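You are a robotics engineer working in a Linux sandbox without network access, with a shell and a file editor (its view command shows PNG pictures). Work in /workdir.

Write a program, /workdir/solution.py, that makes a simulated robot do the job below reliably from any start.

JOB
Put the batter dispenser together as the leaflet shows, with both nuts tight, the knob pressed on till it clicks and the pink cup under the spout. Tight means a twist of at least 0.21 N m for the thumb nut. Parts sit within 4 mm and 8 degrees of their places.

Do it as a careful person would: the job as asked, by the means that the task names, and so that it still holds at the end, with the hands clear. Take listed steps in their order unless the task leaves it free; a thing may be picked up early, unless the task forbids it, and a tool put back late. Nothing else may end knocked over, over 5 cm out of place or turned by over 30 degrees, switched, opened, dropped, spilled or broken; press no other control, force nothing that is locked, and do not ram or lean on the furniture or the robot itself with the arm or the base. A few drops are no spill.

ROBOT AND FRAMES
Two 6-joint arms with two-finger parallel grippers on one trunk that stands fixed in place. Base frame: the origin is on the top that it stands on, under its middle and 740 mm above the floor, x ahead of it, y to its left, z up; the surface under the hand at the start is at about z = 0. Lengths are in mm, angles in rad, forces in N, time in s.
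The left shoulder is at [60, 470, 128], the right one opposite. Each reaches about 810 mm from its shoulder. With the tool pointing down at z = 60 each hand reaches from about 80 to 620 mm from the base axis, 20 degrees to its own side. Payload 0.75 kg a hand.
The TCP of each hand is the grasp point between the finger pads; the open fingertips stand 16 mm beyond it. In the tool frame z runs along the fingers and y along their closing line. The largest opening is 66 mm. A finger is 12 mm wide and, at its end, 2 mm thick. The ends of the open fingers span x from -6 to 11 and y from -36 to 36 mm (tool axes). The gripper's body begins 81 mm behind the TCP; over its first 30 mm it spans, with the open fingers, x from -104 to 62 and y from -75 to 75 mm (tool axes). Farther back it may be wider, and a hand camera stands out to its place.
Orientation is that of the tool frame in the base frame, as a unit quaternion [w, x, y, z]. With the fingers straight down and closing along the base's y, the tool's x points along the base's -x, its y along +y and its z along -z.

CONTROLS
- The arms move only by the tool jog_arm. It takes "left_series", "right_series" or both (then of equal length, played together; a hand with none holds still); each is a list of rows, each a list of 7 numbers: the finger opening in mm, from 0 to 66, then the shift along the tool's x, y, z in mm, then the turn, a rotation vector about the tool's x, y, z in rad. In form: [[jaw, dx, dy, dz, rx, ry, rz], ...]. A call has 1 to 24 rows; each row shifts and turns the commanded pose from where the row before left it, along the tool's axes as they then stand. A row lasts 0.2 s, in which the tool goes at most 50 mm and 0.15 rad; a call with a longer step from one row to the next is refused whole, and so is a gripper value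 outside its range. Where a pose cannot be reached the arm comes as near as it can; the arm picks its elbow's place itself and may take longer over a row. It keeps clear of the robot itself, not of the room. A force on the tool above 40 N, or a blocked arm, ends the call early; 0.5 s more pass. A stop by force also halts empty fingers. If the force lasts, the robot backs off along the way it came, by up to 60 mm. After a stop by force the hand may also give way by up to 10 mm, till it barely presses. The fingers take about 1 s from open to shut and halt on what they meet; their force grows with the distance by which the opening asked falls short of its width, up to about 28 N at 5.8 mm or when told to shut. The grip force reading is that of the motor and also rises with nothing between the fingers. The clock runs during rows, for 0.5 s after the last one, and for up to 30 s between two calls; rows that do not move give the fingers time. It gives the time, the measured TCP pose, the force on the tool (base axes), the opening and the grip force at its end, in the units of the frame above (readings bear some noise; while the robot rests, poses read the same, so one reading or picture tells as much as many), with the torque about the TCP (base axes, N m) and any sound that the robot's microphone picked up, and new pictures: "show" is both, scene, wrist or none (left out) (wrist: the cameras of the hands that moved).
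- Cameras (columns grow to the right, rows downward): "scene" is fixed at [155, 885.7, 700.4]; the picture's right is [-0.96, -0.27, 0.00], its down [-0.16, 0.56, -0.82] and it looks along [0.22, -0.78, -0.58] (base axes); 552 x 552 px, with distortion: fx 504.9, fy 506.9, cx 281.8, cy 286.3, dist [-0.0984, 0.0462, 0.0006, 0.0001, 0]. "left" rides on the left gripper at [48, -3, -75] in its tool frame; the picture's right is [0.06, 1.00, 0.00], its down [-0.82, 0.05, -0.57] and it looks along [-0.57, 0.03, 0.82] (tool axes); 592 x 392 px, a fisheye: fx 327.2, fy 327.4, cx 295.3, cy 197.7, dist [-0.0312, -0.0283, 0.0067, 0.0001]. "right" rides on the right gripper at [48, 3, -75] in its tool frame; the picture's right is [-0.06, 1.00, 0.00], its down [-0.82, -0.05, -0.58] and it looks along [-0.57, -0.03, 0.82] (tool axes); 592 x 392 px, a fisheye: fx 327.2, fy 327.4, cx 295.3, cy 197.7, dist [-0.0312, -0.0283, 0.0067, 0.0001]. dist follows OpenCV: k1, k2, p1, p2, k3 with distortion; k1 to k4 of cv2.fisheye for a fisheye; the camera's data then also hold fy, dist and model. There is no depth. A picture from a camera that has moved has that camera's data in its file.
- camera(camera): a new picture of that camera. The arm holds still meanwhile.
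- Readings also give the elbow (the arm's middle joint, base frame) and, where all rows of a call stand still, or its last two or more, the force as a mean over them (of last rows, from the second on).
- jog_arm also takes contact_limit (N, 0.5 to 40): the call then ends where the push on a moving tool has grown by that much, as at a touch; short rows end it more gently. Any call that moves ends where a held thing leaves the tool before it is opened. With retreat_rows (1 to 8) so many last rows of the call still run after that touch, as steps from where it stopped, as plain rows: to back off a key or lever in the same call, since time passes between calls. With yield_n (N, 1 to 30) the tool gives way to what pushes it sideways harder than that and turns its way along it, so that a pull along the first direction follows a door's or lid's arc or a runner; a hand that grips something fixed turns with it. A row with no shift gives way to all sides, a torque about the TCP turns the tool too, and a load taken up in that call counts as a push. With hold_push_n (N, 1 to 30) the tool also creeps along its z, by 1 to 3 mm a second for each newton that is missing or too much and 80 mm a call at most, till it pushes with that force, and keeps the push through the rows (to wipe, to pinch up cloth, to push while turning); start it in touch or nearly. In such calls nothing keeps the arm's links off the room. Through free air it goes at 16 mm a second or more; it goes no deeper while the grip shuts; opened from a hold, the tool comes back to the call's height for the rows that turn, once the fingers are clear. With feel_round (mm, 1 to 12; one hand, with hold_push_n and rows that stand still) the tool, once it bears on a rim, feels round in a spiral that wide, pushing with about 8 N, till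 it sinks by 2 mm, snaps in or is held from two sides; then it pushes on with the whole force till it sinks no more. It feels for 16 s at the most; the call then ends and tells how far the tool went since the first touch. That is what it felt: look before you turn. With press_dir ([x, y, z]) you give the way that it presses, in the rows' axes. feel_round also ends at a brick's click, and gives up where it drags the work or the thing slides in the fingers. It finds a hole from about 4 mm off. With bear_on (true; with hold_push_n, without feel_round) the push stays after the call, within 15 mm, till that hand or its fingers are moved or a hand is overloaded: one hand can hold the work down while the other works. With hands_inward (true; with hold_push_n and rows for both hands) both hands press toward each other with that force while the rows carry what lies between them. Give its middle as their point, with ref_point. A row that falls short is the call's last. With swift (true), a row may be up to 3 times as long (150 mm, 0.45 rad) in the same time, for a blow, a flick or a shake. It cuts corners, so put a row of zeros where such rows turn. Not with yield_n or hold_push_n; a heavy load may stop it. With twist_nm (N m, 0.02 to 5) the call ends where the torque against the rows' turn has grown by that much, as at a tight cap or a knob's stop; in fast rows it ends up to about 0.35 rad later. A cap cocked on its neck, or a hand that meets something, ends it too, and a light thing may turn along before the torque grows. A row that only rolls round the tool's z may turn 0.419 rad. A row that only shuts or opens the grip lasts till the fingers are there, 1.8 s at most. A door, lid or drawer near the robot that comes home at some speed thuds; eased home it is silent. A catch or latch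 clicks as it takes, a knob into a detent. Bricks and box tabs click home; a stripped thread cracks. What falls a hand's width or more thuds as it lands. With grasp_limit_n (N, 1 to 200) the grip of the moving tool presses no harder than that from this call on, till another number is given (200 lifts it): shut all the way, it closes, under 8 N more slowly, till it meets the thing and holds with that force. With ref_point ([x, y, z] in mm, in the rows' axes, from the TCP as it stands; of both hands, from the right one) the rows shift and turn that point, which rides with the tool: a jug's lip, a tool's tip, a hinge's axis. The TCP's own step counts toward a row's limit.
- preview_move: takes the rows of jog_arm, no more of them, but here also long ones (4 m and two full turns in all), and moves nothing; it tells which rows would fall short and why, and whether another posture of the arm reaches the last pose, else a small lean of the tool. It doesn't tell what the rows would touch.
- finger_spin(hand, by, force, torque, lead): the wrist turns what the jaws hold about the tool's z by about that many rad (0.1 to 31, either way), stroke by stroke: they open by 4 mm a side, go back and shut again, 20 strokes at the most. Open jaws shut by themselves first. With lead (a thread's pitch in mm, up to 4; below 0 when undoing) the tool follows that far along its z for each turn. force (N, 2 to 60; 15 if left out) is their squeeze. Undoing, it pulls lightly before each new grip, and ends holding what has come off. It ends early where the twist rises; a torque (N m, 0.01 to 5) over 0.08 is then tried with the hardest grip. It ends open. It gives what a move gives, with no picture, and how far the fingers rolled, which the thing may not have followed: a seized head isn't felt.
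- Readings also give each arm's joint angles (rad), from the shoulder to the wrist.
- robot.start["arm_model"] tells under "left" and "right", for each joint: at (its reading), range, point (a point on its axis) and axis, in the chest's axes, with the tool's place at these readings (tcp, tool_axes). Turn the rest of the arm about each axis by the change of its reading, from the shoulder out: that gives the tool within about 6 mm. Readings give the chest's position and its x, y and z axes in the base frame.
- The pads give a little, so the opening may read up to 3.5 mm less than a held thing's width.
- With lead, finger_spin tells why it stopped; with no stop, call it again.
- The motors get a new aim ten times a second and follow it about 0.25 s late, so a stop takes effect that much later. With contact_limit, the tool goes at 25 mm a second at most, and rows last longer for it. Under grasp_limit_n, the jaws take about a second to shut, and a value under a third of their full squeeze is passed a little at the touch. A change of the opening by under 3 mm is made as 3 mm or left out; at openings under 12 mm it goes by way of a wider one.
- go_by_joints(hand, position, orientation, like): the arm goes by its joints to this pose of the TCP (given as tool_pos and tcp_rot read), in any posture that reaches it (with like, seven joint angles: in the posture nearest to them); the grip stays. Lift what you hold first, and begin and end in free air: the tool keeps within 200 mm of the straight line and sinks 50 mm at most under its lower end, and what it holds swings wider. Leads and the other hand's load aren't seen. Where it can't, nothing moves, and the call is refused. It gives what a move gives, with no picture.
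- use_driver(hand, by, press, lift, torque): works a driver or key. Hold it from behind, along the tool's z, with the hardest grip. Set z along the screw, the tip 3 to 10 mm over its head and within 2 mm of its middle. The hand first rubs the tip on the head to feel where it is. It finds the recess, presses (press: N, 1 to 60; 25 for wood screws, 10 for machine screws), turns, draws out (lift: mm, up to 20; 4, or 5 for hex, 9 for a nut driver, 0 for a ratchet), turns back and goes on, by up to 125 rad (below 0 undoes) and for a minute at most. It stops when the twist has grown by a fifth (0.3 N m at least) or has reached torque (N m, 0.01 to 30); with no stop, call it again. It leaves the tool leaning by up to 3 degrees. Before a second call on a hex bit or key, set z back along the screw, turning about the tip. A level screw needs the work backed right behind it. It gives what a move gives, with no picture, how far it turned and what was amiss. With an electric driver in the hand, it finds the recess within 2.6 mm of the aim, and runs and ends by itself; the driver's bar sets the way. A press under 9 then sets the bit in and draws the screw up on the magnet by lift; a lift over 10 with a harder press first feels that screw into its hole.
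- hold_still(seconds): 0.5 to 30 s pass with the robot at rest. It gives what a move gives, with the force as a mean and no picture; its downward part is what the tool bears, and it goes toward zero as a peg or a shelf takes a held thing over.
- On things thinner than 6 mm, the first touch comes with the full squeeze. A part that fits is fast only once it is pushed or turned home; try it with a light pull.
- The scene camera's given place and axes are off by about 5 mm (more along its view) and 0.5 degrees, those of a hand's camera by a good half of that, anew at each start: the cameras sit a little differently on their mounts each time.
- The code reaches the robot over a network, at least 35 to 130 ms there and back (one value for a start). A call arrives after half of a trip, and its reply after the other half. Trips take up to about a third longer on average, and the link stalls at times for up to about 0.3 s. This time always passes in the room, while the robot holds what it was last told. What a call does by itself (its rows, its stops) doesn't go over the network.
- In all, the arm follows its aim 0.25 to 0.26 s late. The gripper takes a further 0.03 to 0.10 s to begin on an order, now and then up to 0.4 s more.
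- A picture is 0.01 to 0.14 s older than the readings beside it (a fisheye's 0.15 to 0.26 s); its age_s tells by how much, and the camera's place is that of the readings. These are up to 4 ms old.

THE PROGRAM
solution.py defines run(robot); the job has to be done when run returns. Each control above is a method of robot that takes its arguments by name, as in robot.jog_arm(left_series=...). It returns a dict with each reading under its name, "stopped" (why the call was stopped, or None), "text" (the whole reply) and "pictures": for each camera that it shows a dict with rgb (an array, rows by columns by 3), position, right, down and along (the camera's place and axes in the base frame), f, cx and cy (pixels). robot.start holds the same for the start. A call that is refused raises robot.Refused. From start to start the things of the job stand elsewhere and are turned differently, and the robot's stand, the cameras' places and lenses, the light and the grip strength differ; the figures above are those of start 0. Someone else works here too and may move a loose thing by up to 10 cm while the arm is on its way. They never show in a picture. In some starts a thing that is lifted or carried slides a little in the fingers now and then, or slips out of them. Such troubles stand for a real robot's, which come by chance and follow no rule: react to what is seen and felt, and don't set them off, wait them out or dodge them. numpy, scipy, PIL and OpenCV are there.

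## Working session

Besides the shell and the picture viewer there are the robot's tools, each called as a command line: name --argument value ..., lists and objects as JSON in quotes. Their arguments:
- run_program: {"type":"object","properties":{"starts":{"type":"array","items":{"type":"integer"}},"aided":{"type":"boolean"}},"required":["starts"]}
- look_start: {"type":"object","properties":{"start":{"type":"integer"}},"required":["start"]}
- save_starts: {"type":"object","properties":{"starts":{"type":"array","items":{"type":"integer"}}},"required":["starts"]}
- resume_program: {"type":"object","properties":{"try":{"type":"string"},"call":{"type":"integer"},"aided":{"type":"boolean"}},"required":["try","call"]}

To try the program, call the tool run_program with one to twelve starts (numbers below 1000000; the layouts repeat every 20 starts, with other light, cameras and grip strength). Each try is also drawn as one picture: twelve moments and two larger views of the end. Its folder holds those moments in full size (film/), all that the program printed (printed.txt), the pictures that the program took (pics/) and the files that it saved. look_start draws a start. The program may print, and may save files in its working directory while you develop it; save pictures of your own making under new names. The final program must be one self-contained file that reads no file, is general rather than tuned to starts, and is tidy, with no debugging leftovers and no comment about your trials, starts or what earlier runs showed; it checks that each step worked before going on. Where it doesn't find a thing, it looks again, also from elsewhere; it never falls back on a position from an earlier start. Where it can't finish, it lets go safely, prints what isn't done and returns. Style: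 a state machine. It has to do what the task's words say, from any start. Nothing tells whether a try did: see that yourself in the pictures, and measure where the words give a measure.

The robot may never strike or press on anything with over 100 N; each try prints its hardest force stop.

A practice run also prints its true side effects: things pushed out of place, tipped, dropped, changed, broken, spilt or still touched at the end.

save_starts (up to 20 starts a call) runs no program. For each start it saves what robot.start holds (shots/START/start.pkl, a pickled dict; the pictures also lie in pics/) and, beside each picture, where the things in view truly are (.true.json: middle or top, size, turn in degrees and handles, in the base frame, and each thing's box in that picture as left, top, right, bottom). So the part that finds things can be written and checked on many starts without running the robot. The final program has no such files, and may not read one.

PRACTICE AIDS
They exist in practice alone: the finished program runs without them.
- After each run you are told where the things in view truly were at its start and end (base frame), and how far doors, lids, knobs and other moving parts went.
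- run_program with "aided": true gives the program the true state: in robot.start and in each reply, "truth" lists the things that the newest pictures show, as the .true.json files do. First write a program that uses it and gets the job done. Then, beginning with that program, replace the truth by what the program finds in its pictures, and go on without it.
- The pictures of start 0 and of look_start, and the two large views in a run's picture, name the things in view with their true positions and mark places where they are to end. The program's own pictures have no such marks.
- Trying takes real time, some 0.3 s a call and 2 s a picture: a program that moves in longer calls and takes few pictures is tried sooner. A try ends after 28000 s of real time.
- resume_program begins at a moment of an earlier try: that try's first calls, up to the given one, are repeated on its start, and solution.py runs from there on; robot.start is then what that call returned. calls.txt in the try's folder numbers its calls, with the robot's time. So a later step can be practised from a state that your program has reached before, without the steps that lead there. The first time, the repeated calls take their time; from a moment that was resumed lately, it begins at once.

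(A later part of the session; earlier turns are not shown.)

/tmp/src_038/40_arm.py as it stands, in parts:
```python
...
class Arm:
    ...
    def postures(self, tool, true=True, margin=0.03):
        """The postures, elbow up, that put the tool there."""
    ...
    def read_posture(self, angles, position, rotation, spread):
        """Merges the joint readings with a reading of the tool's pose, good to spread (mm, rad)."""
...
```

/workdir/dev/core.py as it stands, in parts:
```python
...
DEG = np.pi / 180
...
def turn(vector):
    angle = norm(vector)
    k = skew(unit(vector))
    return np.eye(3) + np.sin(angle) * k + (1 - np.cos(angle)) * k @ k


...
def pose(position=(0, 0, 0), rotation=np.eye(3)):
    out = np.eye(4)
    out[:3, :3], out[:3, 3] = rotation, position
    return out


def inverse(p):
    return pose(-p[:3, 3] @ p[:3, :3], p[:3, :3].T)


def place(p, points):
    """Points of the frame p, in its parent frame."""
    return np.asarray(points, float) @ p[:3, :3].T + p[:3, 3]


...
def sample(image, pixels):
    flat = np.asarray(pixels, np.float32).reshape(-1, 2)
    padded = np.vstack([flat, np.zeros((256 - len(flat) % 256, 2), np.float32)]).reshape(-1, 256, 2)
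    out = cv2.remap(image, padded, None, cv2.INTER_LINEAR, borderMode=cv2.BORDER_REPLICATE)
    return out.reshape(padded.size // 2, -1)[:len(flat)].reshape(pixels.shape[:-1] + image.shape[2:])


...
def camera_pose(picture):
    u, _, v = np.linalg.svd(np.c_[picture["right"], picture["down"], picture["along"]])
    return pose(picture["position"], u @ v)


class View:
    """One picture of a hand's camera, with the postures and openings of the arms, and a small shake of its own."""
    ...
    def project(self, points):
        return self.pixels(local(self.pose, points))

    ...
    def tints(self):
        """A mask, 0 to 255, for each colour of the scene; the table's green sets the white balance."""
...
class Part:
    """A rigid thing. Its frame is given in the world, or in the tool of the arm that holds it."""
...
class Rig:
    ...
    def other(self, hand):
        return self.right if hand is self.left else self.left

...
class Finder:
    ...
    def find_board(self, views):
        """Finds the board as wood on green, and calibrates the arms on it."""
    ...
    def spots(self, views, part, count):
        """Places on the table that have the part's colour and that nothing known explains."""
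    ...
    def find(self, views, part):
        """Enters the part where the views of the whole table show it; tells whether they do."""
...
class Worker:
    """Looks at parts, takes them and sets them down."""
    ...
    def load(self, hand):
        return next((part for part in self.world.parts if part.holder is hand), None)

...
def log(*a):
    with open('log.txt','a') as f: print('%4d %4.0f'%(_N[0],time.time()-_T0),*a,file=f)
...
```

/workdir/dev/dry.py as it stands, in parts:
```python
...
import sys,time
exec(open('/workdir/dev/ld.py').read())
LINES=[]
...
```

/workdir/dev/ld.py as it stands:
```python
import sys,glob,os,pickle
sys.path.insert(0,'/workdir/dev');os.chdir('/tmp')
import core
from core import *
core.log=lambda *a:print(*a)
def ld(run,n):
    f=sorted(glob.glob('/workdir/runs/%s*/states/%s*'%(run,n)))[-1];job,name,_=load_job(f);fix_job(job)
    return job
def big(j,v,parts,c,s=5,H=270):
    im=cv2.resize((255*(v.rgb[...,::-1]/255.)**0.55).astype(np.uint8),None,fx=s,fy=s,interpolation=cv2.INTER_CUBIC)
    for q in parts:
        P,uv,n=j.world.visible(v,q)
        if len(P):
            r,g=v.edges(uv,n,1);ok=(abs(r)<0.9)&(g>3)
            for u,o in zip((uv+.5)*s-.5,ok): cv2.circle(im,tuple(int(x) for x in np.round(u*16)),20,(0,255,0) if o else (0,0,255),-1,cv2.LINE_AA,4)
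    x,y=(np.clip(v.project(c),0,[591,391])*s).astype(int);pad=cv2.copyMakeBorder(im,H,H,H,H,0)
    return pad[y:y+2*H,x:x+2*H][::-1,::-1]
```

run_program --starts '[190,193,195,196,198,181,182,189]' --aided false

```text
start 190: the program ran to its end; ended at 2220 s after 1236 calls; force stops 0; side effects: none; picture: runs/040_start190/film.png
truly, at the start (base frame, mm): dispenser stand middle [241.0, 48.0, 103.0], turned -96.0 degrees; small pink cup middle [406.0, -175.0, 27.0], turned 171.0 degrees; funnel yoke middle [351.0, 313.0, 28.0], turned 0.0 degrees; batter funnel middle [589.0, 4.0, 36.0], turned -98.0 degrees; valve rod middle [466.0, -157.0, 105.0], turned -90.0 degrees; valve spring middle [346.0, 50.0, 26.0], turned -52.0 degrees; funnel lid middle [473.0, -318.0, 27.0], turned -75.0 degrees; thumb nut middle [197.0, 216.0, 14.0], turned 69.0 degrees; thumb nut middle [404.0, 126.0, 21.0], turned 124.0 degrees; valve knob middle [459.0, 196.0, 25.0], turned -115.0 degrees; dispenser board middle [366.0, 28.0, 20.0], turned -90.0 degrees; dispenser leaflet middle [642.0, 323.0, 133.0], turned -90.0 degrees
truly, at the end (base frame, mm): dispenser stand middle [334.0, 21.0, 103.0], turned -101.0 degrees; small pink cup middle [334.0, 23.0, 53.0], turned 144.0 degrees; funnel yoke middle [334.0, 21.0, 176.0], turned -101.0 degrees; batter funnel middle [334.0, 22.0, 151.0], turned -78.0 degrees; valve rod middle [335.0, 21.0, 177.0], turned -64.0 degrees; funnel lid middle [334.0, 21.0, 226.0], turned 5.0 degrees; thumb nut middle [316.0, -72.0, 188.0], turned 103.0 degrees; thumb nut middle [352.0, 114.0, 188.0], turned 70.0 degrees; valve knob middle [335.0, 20.0, 273.0], turned -140.0 degrees; steamer cloth middle [472.0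, -535.0, 27.0], its own corners [[395.0, -482.0, 3.0], [361.0, -587.0, 2.0], [506.0, -607.0, 0.0], [500.0, -397.0, 47.0]], 25% lying open; dispenser leaflet middle [642.0, 323.0, 133.0], turned -90.0 degrees
Trouble in tighten: a turn was stopped: stopped in row 3 (left hand): the held thing left the tool; the commanded pose is now the measured one
Trouble in tighten: a move was stopped: stopped in row 1 (left hand): the held thing left the tool; the commanded pose is now the measured one
Trouble in stroke: a turn was stopped: stopped in row 5 (left hand): the held thing left the tool; the commanded pose is now the measured one
Trouble in stroke: a turn was stopped: stopped in row 5 (left hand): the held thing left the tool; the commanded pose is now the measured one
Trouble in stroke: a turn was stopped: stopped in row 5 (left hand): the held thing left the tool; the commanded pose is now the measured one
Trouble in tighten: a turn was stopped: stopped in row 3 (left hand): the held thing left the tool; the commanded pose is now the measured one
Trouble in pick: the spring is not where it was
The dispenser is put together.

start 193: the program ran to its end; ended at 1941 s after 1063 calls; force stops 0; side effects: none; picture: runs/040_start193/film.png
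truly, at the start (base frame, mm): dispenser stand middle [463.0, -128.0, 97.0], turned 4.0 degrees; small pink cup middle [254.0, -56.0, 27.0], turned -25.0 degrees; funnel yoke middle [348.0, 226.0, 28.0], turned -1.0 degrees; batter funnel middle [389.0, -397.0, 80.0], turned -106.0 degrees; valve rod middle [455.0, -246.0, 105.0], turned -91.0 degrees; valve spring middle [499.0, -273.0, 26.0], turned -164.0 degrees; funnel lid middle [198.0, -226.0, 27.0], turned -48.0 degrees; thumb nut middle [186.0, 207.0, 15.0], turned 3.0 degrees; thumb nut middle [354.0, 106.0, 21.0], turned -55.0 degrees; valve knob middle [481.0, 81.0, 25.0], turned -46.0 degrees; dispenser board middle [358.0, -59.0, 20.0], turned -91.0 degrees; dispenser leaflet middle [650.0, 280.0, 133.0], turned -90.0 degrees
truly, at the end (base frame, mm): dispenser stand middle [352.0, -8.0, 103.0], turned -65.0 degrees; small pink cup middle [353.0, -7.0, 53.0], turned -65.0 degrees; funnel yoke middle [352.0, -8.0, 176.0], turned -65.0 degrees; batter funnel middle [353.0, -8.0, 151.0], turned -67.0 degrees; valve rod middle [352.0, -8.0, 177.0], turned -60.0 degrees; funnel lid middle [353.0, -8.0, 226.0], turned -34.0 degrees; thumb nut middle [311.0, 78.0, 188.0], turned -130.0 degrees; thumb nut middle [393.0, -94.0, 188.0], turned 166.0 degrees; valve knob middle [352.0, -8.0, 273.0], turned -52.0 degrees; steamer cloth middle [472.0, -635.0, 27.0], its own corners [[395.0, -582.0, 3.0], [361.0, -687.0, 2.0], [506.0, -707.0, 0.0], [500.0, -497.0, 47.0]], 25% lying open; dispenser leaflet middle [650.0, 280.0, 133.0], turned -90.0 degrees
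Trouble in clear_site: the cup is not where it was
Trouble in tighten: a turn was stopped: stopped in row 3 (left hand): the held thing left the tool; the commanded pose is now the measured one
Trouble in stroke: a turn was stopped: stopped in row 4 (right hand): the held thing left the tool; the commanded pose is now the measured one
Trouble in pick: the funnel has slipped
The dispenser is put together.

start 195: the program ran to its end; ended at 1579 s after 750 calls; force stops 0; side effects: none; picture: runs/040_start195/film.png
truly, at the start (base frame, mm): dispenser stand middle [223.0, -9.0, 103.0], turned 134.0 degrees; small pink cup middle [246.0, -208.0, 27.0], turned 59.0 degrees; funnel yoke middle [301.0, 263.0, 28.0], turned 0.0 degrees; batter funnel middle [354.0, -384.0, 80.0], turned -177.0 degrees; valve rod middle [416.0, -207.0, 105.0], turned -90.0 degrees; valve spring middle [394.0, -105.0, 26.0], turned 43.0 degrees; funnel lid middle [228.0, -340.0, 27.0], turned 8.0 degrees; thumb nut middle [118.0, 199.0, 9.0], turned 12.0 degrees; thumb nut middle [352.0, 172.0, 21.0], turned -169.0 degrees; valve knob middle [386.0, 102.0, 25.0], turned 93.0 degrees; dispenser board middle [316.0, -22.0, 20.0], turned -90.0 degrees; dispenser leaflet middle [588.0, 278.0, 133.0], turned -90.0 degrees
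truly, at the end (base frame, mm): dispenser stand middle [240.0, -9.0, 103.0], turned 92.0 degrees; small pink cup middle [240.0, -11.0, 53.0], turned 62.0 degrees; funnel yoke middle [240.0, -9.0, 176.0], turned -88.0 degrees; batter funnel middle [354.0, -384.0, 80.0], turned -177.0 degrees; valve rod middle [416.0, -207.0, 105.0], turned -90.0 degrees; valve spring middle [394.0, -105.0, 26.0], turned 43.0 degrees; funnel lid middle [228.0, -340.0, 27.0], turned 8.0 degrees; thumb nut middle [194.0, 167.0, 27.0], turned 82.0 degrees; thumb nut middle [237.0, 86.0, 188.0], turned 140.0 degrees; valve knob middle [386.0, 102.0, 25.0], turned 93.0 degrees; steamer cloth middle [422.0, -585.0, 27.0], its own corners [[345.0, -532.0, 3.0], [311.0, -637.0, 2.0], [456.0, -657.0, 0.0], [450.0, -447.0, 47.0]], 25% lying open; dispenser leaflet middle [588.0, 278.0, 133.0], turned -90.0 degrees
truly, parts that move: door lever turns from 0 (shut) to 40 (open) degrees: -0 at the start, -0 to -0 on the way, -0 at the end
Trouble in put_by: a move was stopped: stopped in row 5 (left hand): the held thing left the tool; the commanded pose is now the measured one
Trouble in pick: the nut has slipped
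Trouble in next_step: the nut is not in sight
Trouble in pick: the nut is not where it was
Trouble in pick: the nut has slipped
Trouble in choose_grasp: there is no way to take the nut
Trouble in choose_grasp: there is no way to take the nut
Trouble in choose_grasp: there is no way to take the nut
Trouble in choose_grasp: there is no way to take the nut
Trouble in choose_grasp: there is no way to take the nut
Trouble in choose_grasp: there is no way to take the nut
Not done: the second nut tight, the funnel in the yoke, the rod in the funnel, the spring over the rod, the lid on the funnel, the knob pressed on

start 196: the program ran to its end; ended at 583 s after 280 calls; force stops 0; side effects: none; picture: runs/040_start196/film.png
truly, at the start (base frame, mm): dispenser stand middle [377.0, -48.0, 103.0], turned -178.0 degrees; small pink cup middle [207.0, -163.0, 27.0], turned 22.0 degrees; funnel yoke middle [351.0, 313.0, 28.0], turned 0.0 degrees; batter funnel middle [470.0, -262.0, 80.0], turned -164.0 degrees; valve rod middle [466.0, -157.0, 105.0], turned -90.0 degrees; valve spring middle [536.0, -133.0, 14.0], turned -39.0 degrees; funnel lid middle [262.0, -321.0, 27.0], turned 88.0 degrees; thumb nut middle [232.0, 86.0, 21.0], turned -140.0 degrees; thumb nut middle [493.0, 255.0, 21.0], turned -86.0 degrees; valve knob middle [455.0, 146.0, 25.0], turned 31.0 degrees; dispenser board middle [366.0, 28.0, 20.0], turned -90.0 degrees; dispenser leaflet middle [638.0, 328.0, 133.0], turned -90.0 degrees
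truly, at the end (base frame, mm): dispenser stand middle [377.0, -48.0, 103.0], turned -178.0 degrees; small pink cup middle [207.0, -163.0, 27.0], turned 22.0 degrees; funnel yoke middle [351.0, 313.0, 28.0], turned 0.0 degrees; batter funnel middle [470.0, -262.0, 80.0], turned -164.0 degrees; valve rod middle [466.0, -157.0, 105.0], turned -90.0 degrees; valve spring middle [536.0, -133.0, 14.0], turned -39.0 degrees; funnel lid middle [262.0, -321.0, 27.0], turned 88.0 degrees; thumb nut middle [232.0, 86.0, 21.0], turned -140.0 degrees; thumb nut middle [493.0, 255.0, 21.0], turned -86.0 degrees; valve knob middle [455.0, 146.0, 25.0], turned 31.0 degrees; steamer cloth middle [473.0, -535.0, 27.0], its own corners [[395.0, -482.0, 3.0], [362.0, -587.0, 2.0], [506.0, -606.0, 0.0], [500.0, -397.0, 47.0]], 25% lying open; dispenser leaflet middle [638.0, 328.0, 133.0], turned -90.0 degrees
Trouble in survey: the stand is not in sight
Trouble in survey: the stand is not in sight
Trouble in survey: the stand is not in sight
Trouble in survey: the stand is not in sight
Trouble in survey: the stand is not in sight
Trouble in survey: the stand is not in sight
Trouble in survey: the stand is not in sight
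Trouble in survey: the stand is not in sight
Trouble in survey: the stand is not in sight
Trouble in survey: the stand is not in sight
Trouble in survey: the stand is not in sight
Not done: the cup in the ring, the yoke on the posts, the first nut tight, the second nut tight, the funnel in the yoke, the rod in the funnel, the spring over the rod, the lid on the funnel, the knob pressed on

start 198: the program ran to its end; ended at 1672 s after 949 calls; force stops 1, the hardest at 41 N; side effects: none; picture: runs/040_start198/film.png
truly, at the start (base frame, mm): dispenser stand middle [262.0, -13.0, 103.0], turned -40.0 degrees; small pink cup middle [397.0, -186.0, 27.0], turned 63.0 degrees; funnel yoke middle [351.0, 263.0, 28.0], turned 0.0 degrees; batter funnel middle [483.0, -72.0, 80.0], turned 0.0 degrees; valve rod middle [466.0, -207.0, 105.0], turned -90.0 degrees; valve spring middle [497.0, -176.0, 26.0], turned -115.0 degrees; funnel lid middle [344.0, -326.0, 27.0], turned 70.0 degrees; thumb nut middle [192.0, 167.0, 11.0], turned -161.0 degrees; thumb nut middle [409.0, 147.0, 21.0], turned -167.0 degrees; valve knob middle [490.0, 145.0, 25.0], turned -78.0 degrees; dispenser board middle [366.0, -22.0, 20.0], turned -90.0 degrees; dispenser leaflet middle [638.0, 278.0, 133.0], turned -90.0 degrees
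truly, at the end (base frame, mm): dispenser stand middle [299.0, -19.0, 103.0], turned -82.0 degrees; small pink cup middle [300.0, -17.0, 53.0], turned 87.0 degrees; funnel yoke middle [299.0, -19.0, 176.0], turned -82.0 degrees; batter funnel middle [299.0, -19.0, 151.0], turned 25.0 degrees; funnel lid middle [300.0, -19.0, 226.0], turned 108.0 degrees; thumb nut middle [286.0, 75.0, 188.0], turned -62.0 degrees; thumb nut middle [312.0, -113.0, 188.0], turned 136.0 degrees; valve knob middle [301.0, -19.0, 273.0], turned -100.0 degrees; steamer cloth middle [472.0, -585.0, 27.0], its own corners [[395.0, -532.0, 3.0], [361.0, -637.0, 2.0], [506.0, -657.0, 0.0], [500.0, -447.0, 47.0]], 25% lying open; dispenser leaflet middle [638.0, 278.0, 133.0], turned -90.0 degrees
Trouble in insert: the yoke does not go on
Trouble in insert: the yoke does not go on
Trouble in pick: a move was stopped: stopped in row 3 (left hand): the force on the tool passed its limit at 41 N (the readings are from after the stop); the commanded pose is now the measured one
Trouble in check: the nut is not seen on its seat
The dispenser is put together.

start 181: the program ran to its end; ended at 1698 s after 961 calls; force stops 0; side effects: none; picture: runs/040_start181/film.png
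truly, at the start (base frame, mm): dispenser stand middle [523.0, -98.0, 97.0], turned -2.0 degrees; small pink cup middle [243.0, -313.0, 27.0], turned 55.0 degrees; funnel yoke middle [351.0, 213.0, 28.0], turned 0.0 degrees; batter funnel middle [486.0, -364.0, 80.0], turned 130.0 degrees; valve rod middle [466.0, -257.0, 105.0], turned -90.0 degrees; valve spring middle [339.0, -93.0, 26.0], turned 66.0 degrees; funnel lid middle [256.0, -132.0, 27.0], turned -94.0 degrees; thumb nut middle [163.0, -16.0, 9.0], turned -113.0 degrees; thumb nut middle [431.0, 7.0, 21.0], turned 170.0 degrees; valve knob middle [307.0, 104.0, 25.0], turned 103.0 degrees; dispenser board middle [366.0, -72.0, 20.0], turned -90.0 degrees; dispenser leaflet middle [638.0, 228.0, 133.0], turned -90.0 degrees
truly, at the end (base frame, mm): dispenser stand middle [381.0, -45.0, 103.0], turned -69.0 degrees; small pink cup middle [380.0, -46.0, 53.0], turned 59.0 degrees; funnel yoke middle [382.0, -45.0, 176.0], turned 110.0 degrees; batter funnel middle [382.0, -45.0, 151.0], turned 162.0 degrees; valve rod middle [383.0, -45.0, 177.0], turned -74.0 degrees; funnel lid middle [383.0, -45.0, 226.0], turned -103.0 degrees; thumb nut middle [348.0, 44.0, 188.0], turned 119.0 degrees; valve knob middle [384.0, -44.0, 273.0], turned 133.0 degrees; dispenser leaflet middle [638.0, 228.0, 133.0], turned -90.0 degrees; steamer cloth middle [473.0, -635.0, 27.0], its own corners [[395.0, -582.0, 3.0], [362.0, -687.0, 2.0], [506.0, -706.0, 0.0], [500.0, -497.0, 47.0]], 25% lying open
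Trouble in clear_site: the nut is not where it was
Trouble in tighten: a move was stopped: stopped in row 1 (left hand): the held thing left the tool; the commanded pose is now the measured one
The dispenser is put together.

start 182: the program ran to its end; ended at 1446 s after 787 calls; force stops 0; side effects: none; picture: runs/040_start182/film.png
truly, at the start (base frame, mm): dispenser stand middle [282.0, 102.0, 97.0], turned 178.0 degrees; small pink cup middle [256.0, -97.0, 27.0], turned -90.0 degrees; funnel yoke middle [351.0, 363.0, 28.0], turned 0.0 degrees; batter funnel middle [489.0, -233.0, 80.0], turned 127.0 degrees; valve rod middle [466.0, -107.0, 105.0], turned -90.0 degrees; valve spring middle [517.0, -117.0, 26.0], turned 20.0 degrees; funnel lid middle [344.0, -223.0, 27.0], turned 115.0 degrees; thumb nut middle [236.0, 259.0, 21.0], turned 111.0 degrees; thumb nut middle [501.0, 245.0, 21.0], turned -72.0 degrees; valve knob middle [476.0, 157.0, 25.0], turned 36.0 degrees; dispenser board middle [366.0, 78.0, 20.0], turned -90.0 degrees; dispenser leaflet middle [638.0, 378.0, 133.0], turned -90.0 degrees
truly, at the end (base frame, mm): dispenser stand middle [290.0, 40.0, 103.0], turned -90.0 degrees; small pink cup middle [291.0, 40.0, 53.0], turned -60.0 degrees; funnel yoke middle [290.0, 40.0, 176.0], turned -90.0 degrees; batter funnel middle [290.0, 39.0, 151.0], turned 165.0 degrees; valve rod middle [291.0, 39.0, 177.0], turned -53.0 degrees; funnel lid middle [291.0, 39.0, 226.0], turned 160.0 degrees; thumb nut middle [290.0, -55.0, 188.0], turned -152.0 degrees; thumb nut middle [290.0, 135.0, 188.0], turned -96.0 degrees; valve knob middle [292.0, 39.0, 273.0], turned 6.0 degrees; steamer cloth middle [472.0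, -485.0, 27.0], its own corners [[395.0, -432.0, 3.0], [361.0, -537.0, 2.0], [506.0, -557.0, 0.0], [500.0, -347.0, 47.0]], 25% lying open; purple puto pack middle [146.0, -635.0, 23.0], turned 3.0 degrees; dispenser leaflet middle [638.0, 378.0, 133.0], turned -90.0 degrees
The dispenser is put together.

start 189: the program ran to its end; ended at 1320 s after 759 calls; force stops 0; side effects: none; picture: runs/040_start189/film.png
truly, at the start (base frame, mm): dispenser stand middle [265.0, -103.0, 97.0], turned -174.0 degrees; small pink cup middle [453.0, -51.0, 27.0], turned -68.0 degrees; funnel yoke middle [351.0, 213.0, 28.0], turned 0.0 degrees; batter funnel middle [486.0, -358.0, 80.0], turned 158.0 degrees; valve rod middle [466.0, -257.0, 105.0], turned -90.0 degrees; valve spring middle [438.0, -194.0, 26.0], turned -12.0 degrees; funnel lid middle [254.0, -260.0, 27.0], turned 135.0 degrees; thumb nut middle [158.0, 114.0, 9.0], turned -156.0 degrees; thumb nut middle [361.0, 8.0, 21.0], turned 57.0 degrees; valve knob middle [386.0, 95.0, 25.0], turned -18.0 degrees; dispenser board middle [366.0, -72.0, 20.0], turned -90.0 degrees; dispenser leaflet middle [638.0, 228.0, 133.0], turned -90.0 degrees
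truly, at the end (base frame, mm): dispenser stand middle [296.0, -46.0, 103.0], turned 107.0 degrees; small pink cup middle [296.0, -47.0, 53.0], turned -35.0 degrees; funnel yoke middle [296.0, -46.0, 176.0], turned -73.0 degrees; batter funnel middle [297.0, -46.0, 151.0], turned -152.0 degrees; valve rod middle [297.0, -46.0, 177.0], turned -43.0 degrees; funnel lid middle [297.0, -47.0, 226.0], turned -101.0 degrees; thumb nut middle [268.0, 45.0, 188.0], turned -176.0 degrees; thumb nut middle [325.0, -137.0, 188.0], turned -36.0 degrees; valve knob middle [297.0, -48.0, 273.0], turned -30.0 degrees; steamer cloth middle [472.0, -635.0, 27.0], its own corners [[395.0, -582.0, 3.0], [361.0, -687.0, 2.0], [506.0, -707.0, 0.0], [500.0, -497.0, 47.0]], 25% lying open
The dispenser is put together.
```

```bash
cd /workdir; ls runs/040_start196 runs/040_start196/pics | head -30; cat runs/040_start196/pics/$(ls runs/040_start196/pics | grep json | sed -n 5p); python3 - <<'E'
import cv2,glob,numpy as np
fs=sorted(glob.glob('/workdir/runs/040_start196/pics/*.png'))
print(len(fs))
ims=[cv2.imread(f) for f in fs if 'scene' not in f][2:14]
ims=[i[::-1,::-1] for i in ims]
cv2.imwrite('/workdir/view/a.jpg',np.vstack([np.hstack(ims[i:i+3]) for i in range(0,12,3)]))
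E
```

```text
runs/040_start196:
calls.txt
film
film.png
pics
printed.txt
solution.py

runs/040_start196/pics:
000_left.json
000_left.png
000_right.json
000_right.png
000_scene.json
000_scene.png
005_left.json
005_left.png
008_left.json
008_left.png
010_left.json
010_left.png
013_left.json
013_left.png
015_left.json
015_left.png
018_left.json
018_left.png
022_right.json
022_right.png
024_right.json
{"position": [122.7, 168.6, 364.4], "right": [0.4517, 0.892, 0.0175], "down": [0.7241, -0.378, 0.5769], "along": [0.5211, -0.2479, -0.8167], "f": 327.2, "cx": 295.3, "cy": 197.7, "fy": 327.4, "dist": [-0.0312, -0.0283, 0.0067, 0.0001], "model": "fisheye", "age_s": 0.187}131
```

View /workdir/view/a.jpg

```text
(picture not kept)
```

```bash
cd /workdir; cat src/50_view.py; cat dev/fnd.py
```

```text
# ------------------------------------------------------------------------- pictures

COARSE = 5


def sample(image, pixels):
    flat = np.asarray(pixels, np.float32).reshape(-1, 2)
    padded = np.vstack([flat, np.zeros((256 - len(flat) % 256, 2), np.float32)]).reshape(-1, 256, 2)
    out = cv2.remap(image, padded, None, cv2.INTER_LINEAR, borderMode=cv2.BORDER_REPLICATE)
    return out.reshape(padded.size // 2, -1)[:len(flat)].reshape(pixels.shape[:-1] + image.shape[2:])


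def structure(image, blur):
    """The direction of the edges at each pixel, at twice its angle, and their energy."""
    gx, gy = [np.atleast_3d(cv2.Sobel(image, cv2.CV_32F, i, 1 - i, scale=1 / 8)) for i in (1, 0)]
    return cv2.GaussianBlur(np.dstack([(gx * gx - gy * gy).sum(2), 2 * (gx * gy).sum(2), (gx * gx + gy * gy).sum(2)]), (0, 0), blur)


def camera_pose(picture):
    u, _, v = np.linalg.svd(np.c_[picture["right"], picture["down"], picture["along"]])
    return pose(picture["position"], u @ v)


class View:
    """One picture of a hand's camera, with the postures and openings of the arms, and a small shake of its own."""

    def __init__(self, picture, owner, joints, openings):
        self.owner, self.joints, self.openings = owner, joints, openings
        self.rgb, self.distortion, self.shake = np.asarray(picture["rgb"]), np.array(picture["dist"], float), np.eye(4)
        self.focal, self.centre = np.array([picture["f"], picture["fy"]]), np.array([picture["cx"], picture["cy"]])
        self.image = cv2.GaussianBlur(16 * np.sqrt(self.rgb.astype(np.float32) + 8), (0, 0), 0.7)
        self.free = np.zeros(self.rgb.shape[:2], np.float32)
        self.free[3:-3, 3:-3] = 1
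        self.locate()
        self.mask_fingers()

    def locate(self):
        self.pose = self.owner.tool(self.joints[self.owner]) @ self.owner.mount @ self.shake
        self.eye = self.pose[:3, 3]

    def mask_fingers(self):
        rows, columns = np.indices(self.free.shape)
        hidden = (np.hypot(columns - self.centre[0], rows - self.centre[1]) > 0.95 * self.focal[0]).astype(np.uint8)
        for hull in finger_hulls(round(self.openings[self.owner])):
            points = local(self.owner.mount, hull.skin(4))
            points = points[points[:, 2] > 0.3 * norm(points)]
            if len(points) > 2:
                cv2.fillConvexPoly(hidden, cv2.convexHull(self.pixels(points).round().astype(np.int32)), 1)
        self.free *= 1 - cv2.dilate(hidden, np.ones((7, 7), np.uint8))

    def pixels(self, points):
        k, radius = self.distortion, norm(points[..., :2]) + 1e-9
        angle = np.minimum(np.arctan2(radius, points[..., 2]), 1.5)
        s = angle * angle
        gain = angle * (1 + s * (k[0] + s * (k[1] + s * (k[2] + s * k[3])))) / radius
        return points[..., :2] * gain[..., None] * self.focal + self.centre

    def project(self, points):
        return self.pixels(local(self.pose, points))

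    def normals(self, points, tangents):
        pixels = self.project(points)
        along = unit(self.project(points + 0.1 * tangents) - pixels)
        return pixels, np.stack([along[..., 1], -along[..., 0]], -1)

    def slopes(self, points, normals):
        """Pixels along the normals for each motion of the points about the origin."""
        moved = self.project(points[:, None] + 0.01 * np.eye(3)) - self.project(points)[:, None]
        gain = (moved * normals[:, None]).sum(2) / 0.01
        return np.c_[gain, np.cross(points, gain)]

    def tints(self):
        """A mask, 0 to 255, for each colour of the scene; the table's green sets the white balance."""
        logs = np.log(cv2.GaussianBlur(self.rgb.astype(np.float32), (0, 0), 0.8) + 4)
        warm, cool = logs[..., 0] - logs[..., 1], logs[..., 2] - logs[..., 1]
        level = logs.max(2) - np.percentile(logs.max(2)[self.free > 0], 70)
        table = (warm < -0.1) & (abs(cool + 0.13) < 0.15) & (level > -0.6)
        if table.sum() > 3000:
            warm, cool = warm - np.median(warm[table]) - 0.22, cool - np.median(cool[table]) - 0.13
        lit, yellow = level > -0.85, warm - cool
        timber = lit & (yellow > 0.28) & (warm < 0.4)
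        limit = 0.6 * np.median(yellow[timber]) if timber.sum() > 3000 else 0.26
        neutral = (yellow < limit) & (yellow > -0.25) & (warm > -0.11) & (warm < 0.25)
        masks = dict(green=lit & (warm < -0.13) & (cool < 0.02), wood=lit & (yellow > limit) & (warm < 0.4) & (cool < -0.12),
                     pale=neutral & (level > -0.45), steel=neutral, black=~lit & (abs(warm) < 0.3) & (abs(yellow) < 0.3),
                     blue=(level > -1.2) & (yellow < -0.35), red=(warm > 0.45) & (cool < 0.12 * warm) & (cool > -0.3 * warm),
                     pink=(warm > 0.3) & (cool > 0.1 * warm))
        tensor = structure(logs.mean(2, keepdims=True), 1.5)
        masks["glint"] = np.clip(np.sqrt((tensor[..., 2] - norm(tensor[..., :2])).clip(0) / 2) / 0.02 - 0.6, 0, 1)
        return {name: (255 * mask * self.free).astype(np.uint8) for name, mask in masks.items()}

    def shores(self):
        """A picture whose only edges lie between wood and table."""
        green, wood = [cv2.distanceTransform((cv2.blur(self.tints[name], (5, 5)) < 178).astype(np.uint8), cv2.DIST_L2, 3)
                       for name in ("green", "wood")]
        return np.clip(green - wood, -3, 3)[..., None] * 10

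    def edges(self, pixels, normals, reach):
        """Distance along each normal to the likeliest edge, and that edge's strength."""
        image = self.image if reach < COARSE else self.shores
        span = int(np.ceil(2 * reach)) + 2
        steps = np.arange(-span, span + 0.1, 0.5)
        across = pixels[:, None] + steps[:, None] * normals[:, None]
        along = (normals[:, ::-1] * [-1, 1])[:, None]
        profile = sum(sample(image, across + k * along) for k in (-1, 0, 1)) / 3
        strength, steps = norm(profile[:, 2:] - profile[:, :-2]), steps[2:-2]
        a, b, c = strength[:, :-2], strength[:, 1:-1], strength[:, 2:]
        merit = np.where((b > a) & (b >= c), b / (b + 10) * np.exp(-0.5 * (steps / reach) ** 2), 0)
        best = (np.arange(len(pixels)), merit.argmax(1))
        a, b, c = a[best], b[best], c[best]
        return steps[best[1]] + 0.25 * (a - c) / np.minimum(a - 2 * b + c, -1e-6), np.where(merit[best] > 0, b, 0)

    @functools.lru_cache(30)
    def grain(self, blur, glint):
        tensor = structure(cv2.GaussianBlur(self.tints["glint"].astype(np.float32), (0, 0), 2) / 6.4 if glint else self.image, 0.7)
        return cv2.GaussianBlur(tensor[..., :2] / (tensor[..., 2:] + 25) * self.free[..., None], (0, 0), blur)

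    def agreement(self, pixels, normals, blur, glint=False):
        """How well the picture's edges near the pixels lie across the normals, -1 to 1."""
        grain = sample(self.grain(blur, glint), pixels)
        nx, ny = normals[..., 0], normals[..., 1]
        return grain[..., 0] * (nx * nx - ny * ny) + grain[..., 1] * 2 * nx * ny

    def match(self, pixels, normals, search, glint):
        """Slides an outline over the picture, whole if the search is wide, else side by side: distances and weights."""
        steps = np.linspace(-search, search, 25 if search > 8 else 17)
        shifts = np.stack(np.meshgrid(steps, steps), -1).reshape(-1, 2)
        merits = self.agreement(pixels + shifts[:, None], normals, 1.5 if search > 8 else 0.5, glint)
        out = pixels - pixels.mean(0)
        sides = (np.arctan2(out[:, 1], out[:, 0]) * 3 / np.pi + 3).astype(int) * (search <= 8 and len(pixels) > 90)
        miss, weight = np.zeros((2, len(pixels)))
        for side in np.unique(sides):
            merit = merits[:, sides == side].mean(1) * (1 - 0.1 * (norm(shifts) / search) ** 2)
            miss[sides == side] = normals[sides == side] @ shifts[merit.argmax()]
            weight[sides == side] = 0.1 * max(merit.max() - 0.15, 0)
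        return miss, weight


from sim import *
import core
def one(d,verbose=False):
    n=int(d.split('start')[-1]);T=truth_of(n)
    w=Worker(Fake(0));V=load_views(w.rig,d,0,30);F=Finder(w.world,w.board);t=time.time()
    ok=F.find_board(V);b=[t for t in T if 'board' in t['name']][0]
    s='%d board %s %.2f %s %.1fs'%(n,ok,w.world.support(V,w.board)[0],(w.board.frame[:3,3]-b['centre'])[:2],time.time()-t)
    E=[]
    for nm in 'stand leaflet lid yoke funnel cup knob rod nut nut spring'.split():
        t=time.time();p=Part(nm)
        if not F.find(V,p): s+='\n   %s NOT FOUND'%nm;continue
        c=place(p.frame,p.middle)-(w.board.frame[:3,3]-b['centre'])*[1,1,0];tr=min([t for t in T if NAMES[t['name']]==nm],key=lambda t:norm(c-t['centre']))
        e=norm(c-tr['centre']);tl=angle_between(p.frame[:3,2],Z)/DEG
        tr['n']=tr.get('n',0)+1;E.append((nm,c-tr['centre'],tl-tr['tilt'],w.world.support(V,p)[0]))
        if verbose or nm!='leaflet' and (e>7 or abs(tl-tr['tilt'])>20) or nm=='leaflet' and norm(c-tr['centre']-[50,0,-36])>14: s+='\n   %s err %s tilt %.0f/%.0f sup %.2f %.1fs'%(nm,c-tr['centre'],tl,tr['tilt'],w.world.support(V,p)[0],time.time()-t)
    return s,E
if __name__=='__main__':
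    from multiprocessing import Pool
    ds=[d for d in sorted(glob.glob('../runs/01[01]_start*')) if len(sys.argv)<2 or d.split('start')[-1] in sys.argv[1:]]
    if len(ds)==1: print(one(ds[0],True)[0])
    else:
        A=[]
        for s,E in Pool(2).imap(one,ds): print(s,flush=True);A+=E
        for nm in COLOURS:
            e=np.array([np.r_[a[1],a[2],a[3]*100] for a in A if a[0]==nm]);print(nm,np.median(e,0),e.std(0),e[:,4].min().round())
```

```bash
cd /workdir; cat > /tmp/pv.py <<'E'
import json
def pic_views(rig,folder,a=1,b=1e9,opening=66.):
    out=[]
    for f in sorted(glob.glob(folder+'/pics/*.json'),key=lambda f:int(os.path.basename(f).split('_')[0])):
        n,h=os.path.basename(f)[:-5].split('_');n=int(n)
        if h=='scene' or not a<=n<=b: continue
        p=json.load(open(f));p['rgb']=cv2.imread(f[:-5]+'.png')[...,::-1].copy();hand=getattr(rig,h)
        tool=camera_pose(p)@inverse(hand.nominal_mount)
        q=min(hand.postures(tool,False) ,key=discomfort)
        q=hand.read_posture(q,tool[:3,3],tool[:3,:3],(0.05,0.0001))
        v=View(p,hand,{hand:q,rig.other(hand):rig.other(hand).home},{h:opening for h in rig.hands});v.n=n;out.append(v)
    return out
E
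cat dev/sim.py; grep -n "def postures" -A22 src/40_arm.py
```

```text
"""offline planning tests from the saved truth"""
from core import *
import sys,pickle,glob,time
import json
NAMES={'dispenser stand':'stand','small pink cup':'cup','funnel yoke':'yoke','batter funnel':'funnel','valve rod':'rod','valve spring':'spring','funnel lid':'lid','thumb nut':'nut','valve knob':'knob','dispenser board':'board','dispenser leaflet':'leaflet'}
def truth_of(n):
    T=[]
    for f in glob.glob(f'/workdir/shots/{n%20}/pics/*.true.json'):
        j=json.load(open(f));j=j if isinstance(j,list) else j.get('things',j)
        for t in j:
            if t['name'] in NAMES and not any(u['name']==t['name'] and u['centre']==t['centre'] for u in T): T.append(t)
    b=np.array([t for t in T if t['name']=='dispenser board'][0]['centre'])
    have=[t['name'] for t in T]
    for nm,off in(('dispenser leaflet',(272,300,113)),('valve rod',(100,-185,85)),('funnel yoke',(-15,285,8))):
        if nm not in have:T.append(dict(name=nm,centre=list(b+off),yaw=0 if 'yoke' in nm else -90,tilt=0))
    return T
def frame_of(t,part,board=None,tdir=None):
    c=np.array(t['centre'],float);yaw=t['yaw']*DEG
    if part.name=='board': return pose(c*[1,1,0],turn(Z*(yaw+np.pi/2)))
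    if part.name=='leaflet':
        R=turn(Z*(yaw+np.pi/2));return pose(c*[1,1,0]-R@[96,0,0],R@turn(Y*LEAFLET_LEAN))
    if tdir is None: tdir=0 if board is None or c[0]>board[0] else np.pi
    R=turn(turn(Z*tdir)@Y*t['tilt']*DEG)@turn(Z*yaw)
    return pose(c-R@part.middle,R)
class Fake:
    def __init__(s,n): s.start=pickle.load(open(f'/workdir/shots/{n}/start.pkl','rb'))
def make(n):
    W=World();rig=Rig(Fake(n),W);P={};T=truth_of(n);b=[t for t in T if t['name']=='dispenser board'][0]['centre']
    for t in T:
        nm=NAMES[t['name']];p=Part(nm);W.put(p,frame_of(t,p,b),[1]*3+[.01]*3);P[nm+('2' if nm in P else '')]=p
    for h in rig.hands:h.joints=h.home
    return rig,Planner(rig,P['board']),P

def ends(P,k):
    S=P['stand'].frame;up=lambda z,x=0:S@pose((x,0,z))
    return dict(cup=(up(34),up(25)),yoke=(up(182),up(160)),nut=(up(182,95),up(178,95)),nut2=(up(182,-95),up(178,-95)),funnel=(up(170),up(73)),rod=(up(210),up(74)),spring=(up(261),up(200)),lid=(up(261),up(200.6)),knob=(up(261),up(248)))[k]
if __name__=='__main__':
    for n in (map(int,sys.argv[1:]) if len(sys.argv)>1 else range(20)):
        rig,pl,P=make(n);S=P['stand'];t=time.time();yaw=lambda f:np.arctan2(f[1,0],f[0,0])/DEG
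        if out_of_reach(rig,S.frame)>0 or S.frame[2,2]<0.999:
            r=stand_carry(pl,S)
            print(n,'reach %.0f'%out_of_reach(rig,S.frame),S.frame[:2,3].round(),round(yaw(S.frame)),'->',r and (r[0][:2,3],round(yaw(r[0])),[(round(angle_between(h[:3,2],-Z)/DEG),round(np.arctan2(*(r[0]@h)[1::-1,2])/DEG)) for h in r[1].values()],[p.name for p in r[2]]),'%.1fs'%(time.time()-t),flush=True)
            if r:S.frame=r[0]
        s='   %d:'%n
        for k in 'cup yoke nut nut2 funnel rod spring lid knob'.split():
            if k not in P: s+=' %s?'%k;continue
            t=time.time();p=P[k];m,e=ends(P,k);r=pl.transfer(p,righted(p.frame) if k!='yoke' else p.frame,m,e)
            s+=' %s=%s(%.1fs)'%(k,r and '%s%d/%.1f'%(r.hand.name[0],angle_between(r.hold[:3,2],-Z)/DEG+.5,r.cost),time.time()-t)
            p.frame=e if k!='spring' else e@pose(-24*Z)
        print(s,flush=True)
55:    def postures(self, tool, true=True, margin=0.03):
56-        """The postures, elbow up, that put the tool there."""
57-        tool = inverse(self.base if true else self.nominal_base) @ tool
58-        wrist = tool[:3, 3] - TOOL * tool[:3, 2]
59-        upper, crank = norm(UPPER_ARM), np.arctan2(UPPER_ARM[0], UPPER_ARM[2])
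60-        cosine = (wrist @ wrist - upper ** 2 - FOREARM ** 2) / (2 * upper * FOREARM)
61-        if abs(cosine) > 1:
62-            return []
63-        heading, bend = np.arctan2(wrist[1], wrist[0]), np.arccos(cosine)
64-        stoop = np.arctan2(norm(wrist[:2]), wrist[2]) - np.arctan2(FOREARM * np.sin(bend), upper + FOREARM * cosine)
65-        rest = (turn(Z * heading) @ turn(Y * (stoop + bend))).T @ tool[:3, :3]
66-        roll, spin = np.arctan2(rest[1, 2], rest[0, 2]), np.arctan2(rest[2, 1], -rest[2, 0])
67-        pitch, sense, out = np.arccos(np.clip(rest[2, 2], -1, 1)), -self.side, []
68-        for flip in (0, 1):
69-            joints = np.array([sense * heading, stoop - crank, bend + crank, sense * roll + flip * np.pi,
70-                               pitch * (1 - 2 * flip), sense * spin + flip * np.pi])
71-            joints = wrap(joints - (self.offsets if true else 0))
72-            if (joints > JOINT_RANGE[:, 0] + margin).all() and (joints < JOINT_RANGE[:, 1] - margin).all():
73-                out.append(joints)
74-        return out
75-
76-    def posture_near(self, tool, like, true=True, margin=0.03):
77-        return min(self.postures(tool, true, margin), key=lambda joints: abs(joints - like).sum(), default=None)
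```

```bash
cd /workdir; cat /tmp/pv.py >> dev/ld.py; cat > /tmp/c1.py <<'E'
exec(open('/workdir/dev/ld.py').read())
class Fake:
    def __init__(s,n): s.start=pickle.load(open(f'/workdir/shots/{n}/start.pkl','rb'))
w=Worker(Fake(0));V=pic_views(w.rig,'/workdir/runs/040_start196',1,33);print([v.n for v in V])
print(w.finder.find_board(V))
st=Part('stand');at=pose((383,-48,12),turn(Z*2*DEG))
P=place(at,[(x,y,25) for x in range(-80,81,10) for y in (-50,-40,40,50)]);Wd=np.array([(x,y,12) for x in range(260,460,20) for y in (100,120,140)],float)
for v in V:
    logs=np.log(cv2.GaussianBlur(v.rgb.astype(np.float32),(0,0),.8)+4);s=''
    for Q in (P,Wd):
        px=v.project(Q);ok=sample(v.free,px)>.9
        if ok.sum()>5:
            l=np.median(sample(logs,px)[ok],0);s+=' | warm %.2f cool %.2f yellow %.2f lev %.2f pale %.2f'%(l[0]-l[1],l[2]-l[1],l[0]-l[2],l.max()-np.percentile(logs.max(2)[v.free>0],70),sample(v.tints['pale'],px)[ok].mean()/255)
        else: s+=' | '+' '*50
    print(v.n,s)
print(w.finder.spots(V,st,5))
print(w.finder.find(V,st))
ims=[np.dstack([v.tints['pale'],v.tints['green'],v.tints['wood']])[::-1,::-1] for v in V[:12]]
cv2.imwrite('/workdir/view/a.jpg',cv2.resize(np.vstack([np.hstack(ims[i:i+3]) for i in range(0,12,3)]),None,fx=.6,fy=.6))
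E
OMP_NUM_THREADS=1 python3 /tmp/c1.py
```

```text
[5, 8, 10, 13, 15, 18, 22, 24, 27, 29, 32]
   board [369.4  27.1  -0. ] [-0.  -0.   0.1] deg (np.float64(0.5227204333433644), 3323)
True
5  | warm 0.09 cool -0.18 yellow 0.27 lev 0.26 pale 1.00 | warm 0.18 cool -0.30 yellow 0.47 lev 0.18 pale 0.00
8  | warm 0.09 cool -0.18 yellow 0.27 lev 0.22 pale 0.98 | warm 0.18 cool -0.33 yellow 0.51 lev 0.04 pale 0.00
10  | warm 0.09 cool -0.18 yellow 0.27 lev 0.15 pale 1.00 | warm 0.17 cool -0.29 yellow 0.46 lev 0.07 pale 0.00
13  | warm 0.09 cool -0.18 yellow 0.27 lev 0.16 pale 1.00 | warm 0.17 cool -0.29 yellow 0.46 lev 0.09 pale 0.00
15  |                                                    | warm 0.16 cool -0.27 yellow 0.44 lev 0.11 pale 0.00
18  | warm 0.09 cool -0.17 yellow 0.26 lev 0.20 pale 1.00 | warm 0.18 cool -0.28 yellow 0.46 lev 0.10 pale 0.00
22  | warm 0.21 cool -0.23 yellow 0.45 lev 0.34 pale 0.00 | warm 0.30 cool -0.38 yellow 0.68 lev 0.24 pale 0.00
24  | warm 0.21 cool -0.22 yellow 0.43 lev 0.15 pale 0.01 | warm 0.30 cool -0.35 yellow 0.65 lev 0.14 pale 0.00
27  | warm 0.21 cool -0.22 yellow 0.44 lev 0.11 pale 0.00 | warm 0.31 cool -0.39 yellow 0.70 lev 0.07 pale 0.00
29  | warm 0.21 cool -0.22 yellow 0.43 lev 0.12 pale 0.00 | warm 0.31 cool -0.39 yellow 0.70 lev 0.00 pale 0.00
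32  | warm 0.21 cool -0.23 yellow 0.43 lev 0.18 pale 0.00 |                                                   
[(np.float64(0.5015480660140181), array([612., 408.,   0.])), (np.float64(0.4646727128922338), array([ 140., -336.,    0.])), (np.float64(0.4269003537215299), array([ 60., 200.,   0.])), (np.float64(0.41468624625198236), array([620., 312.,   0.])), (np.float64(0.4131820005416993), array([ 156., -104.,    0.]))]
      stand bonus 0.02 support 0.12 1176 [ 131.7 -311.2   97.7] tilt 1
      stand bonus 0.02 support 0.30 2333 [573.6 352.9  96.1] tilt 6
      stand bonus 0.02 support 0.15 1162 [ 127.8 -312.1  105.4] tilt 4
      stand bonus 0.02 support 0.15 1159 [ 130.3 -330.    98.3] tilt 3
      stand bonus 0.02 support 0.16 1151 [ 128.7 -305.2  107.7] tilt 2
FalseTraceback (most recent call last):
  File "/tmp/c1.py", line 19, in <module>
    cv2.imwrite('/workdir/view/a.jpg',cv2.resize(np.vstack([np.hstack(ims[i:i+3]) for i in range(0,12,3)]),None,fx=.6,fy=.6))
                                                 ~~~~~~~~~^^^^^^^^^^^^^^^^^^^^^^^^^^^^^^^^^^^^^^^^^^^^^^^^
    return _nx.concatenate(arrs, 0, dtype=dtype, casting=casting)
           ~~~~~~~~~~~~~~~^^^^^^^^^^^^^^^^^^^^^^^^^^^^^^^^^^^^^^^
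ValueError: all the input array dimensions except for the concatenation axis must match exactly, but along dimension 1, the array at index 0 has size 1776 and the array at index 3 has size 1184
```

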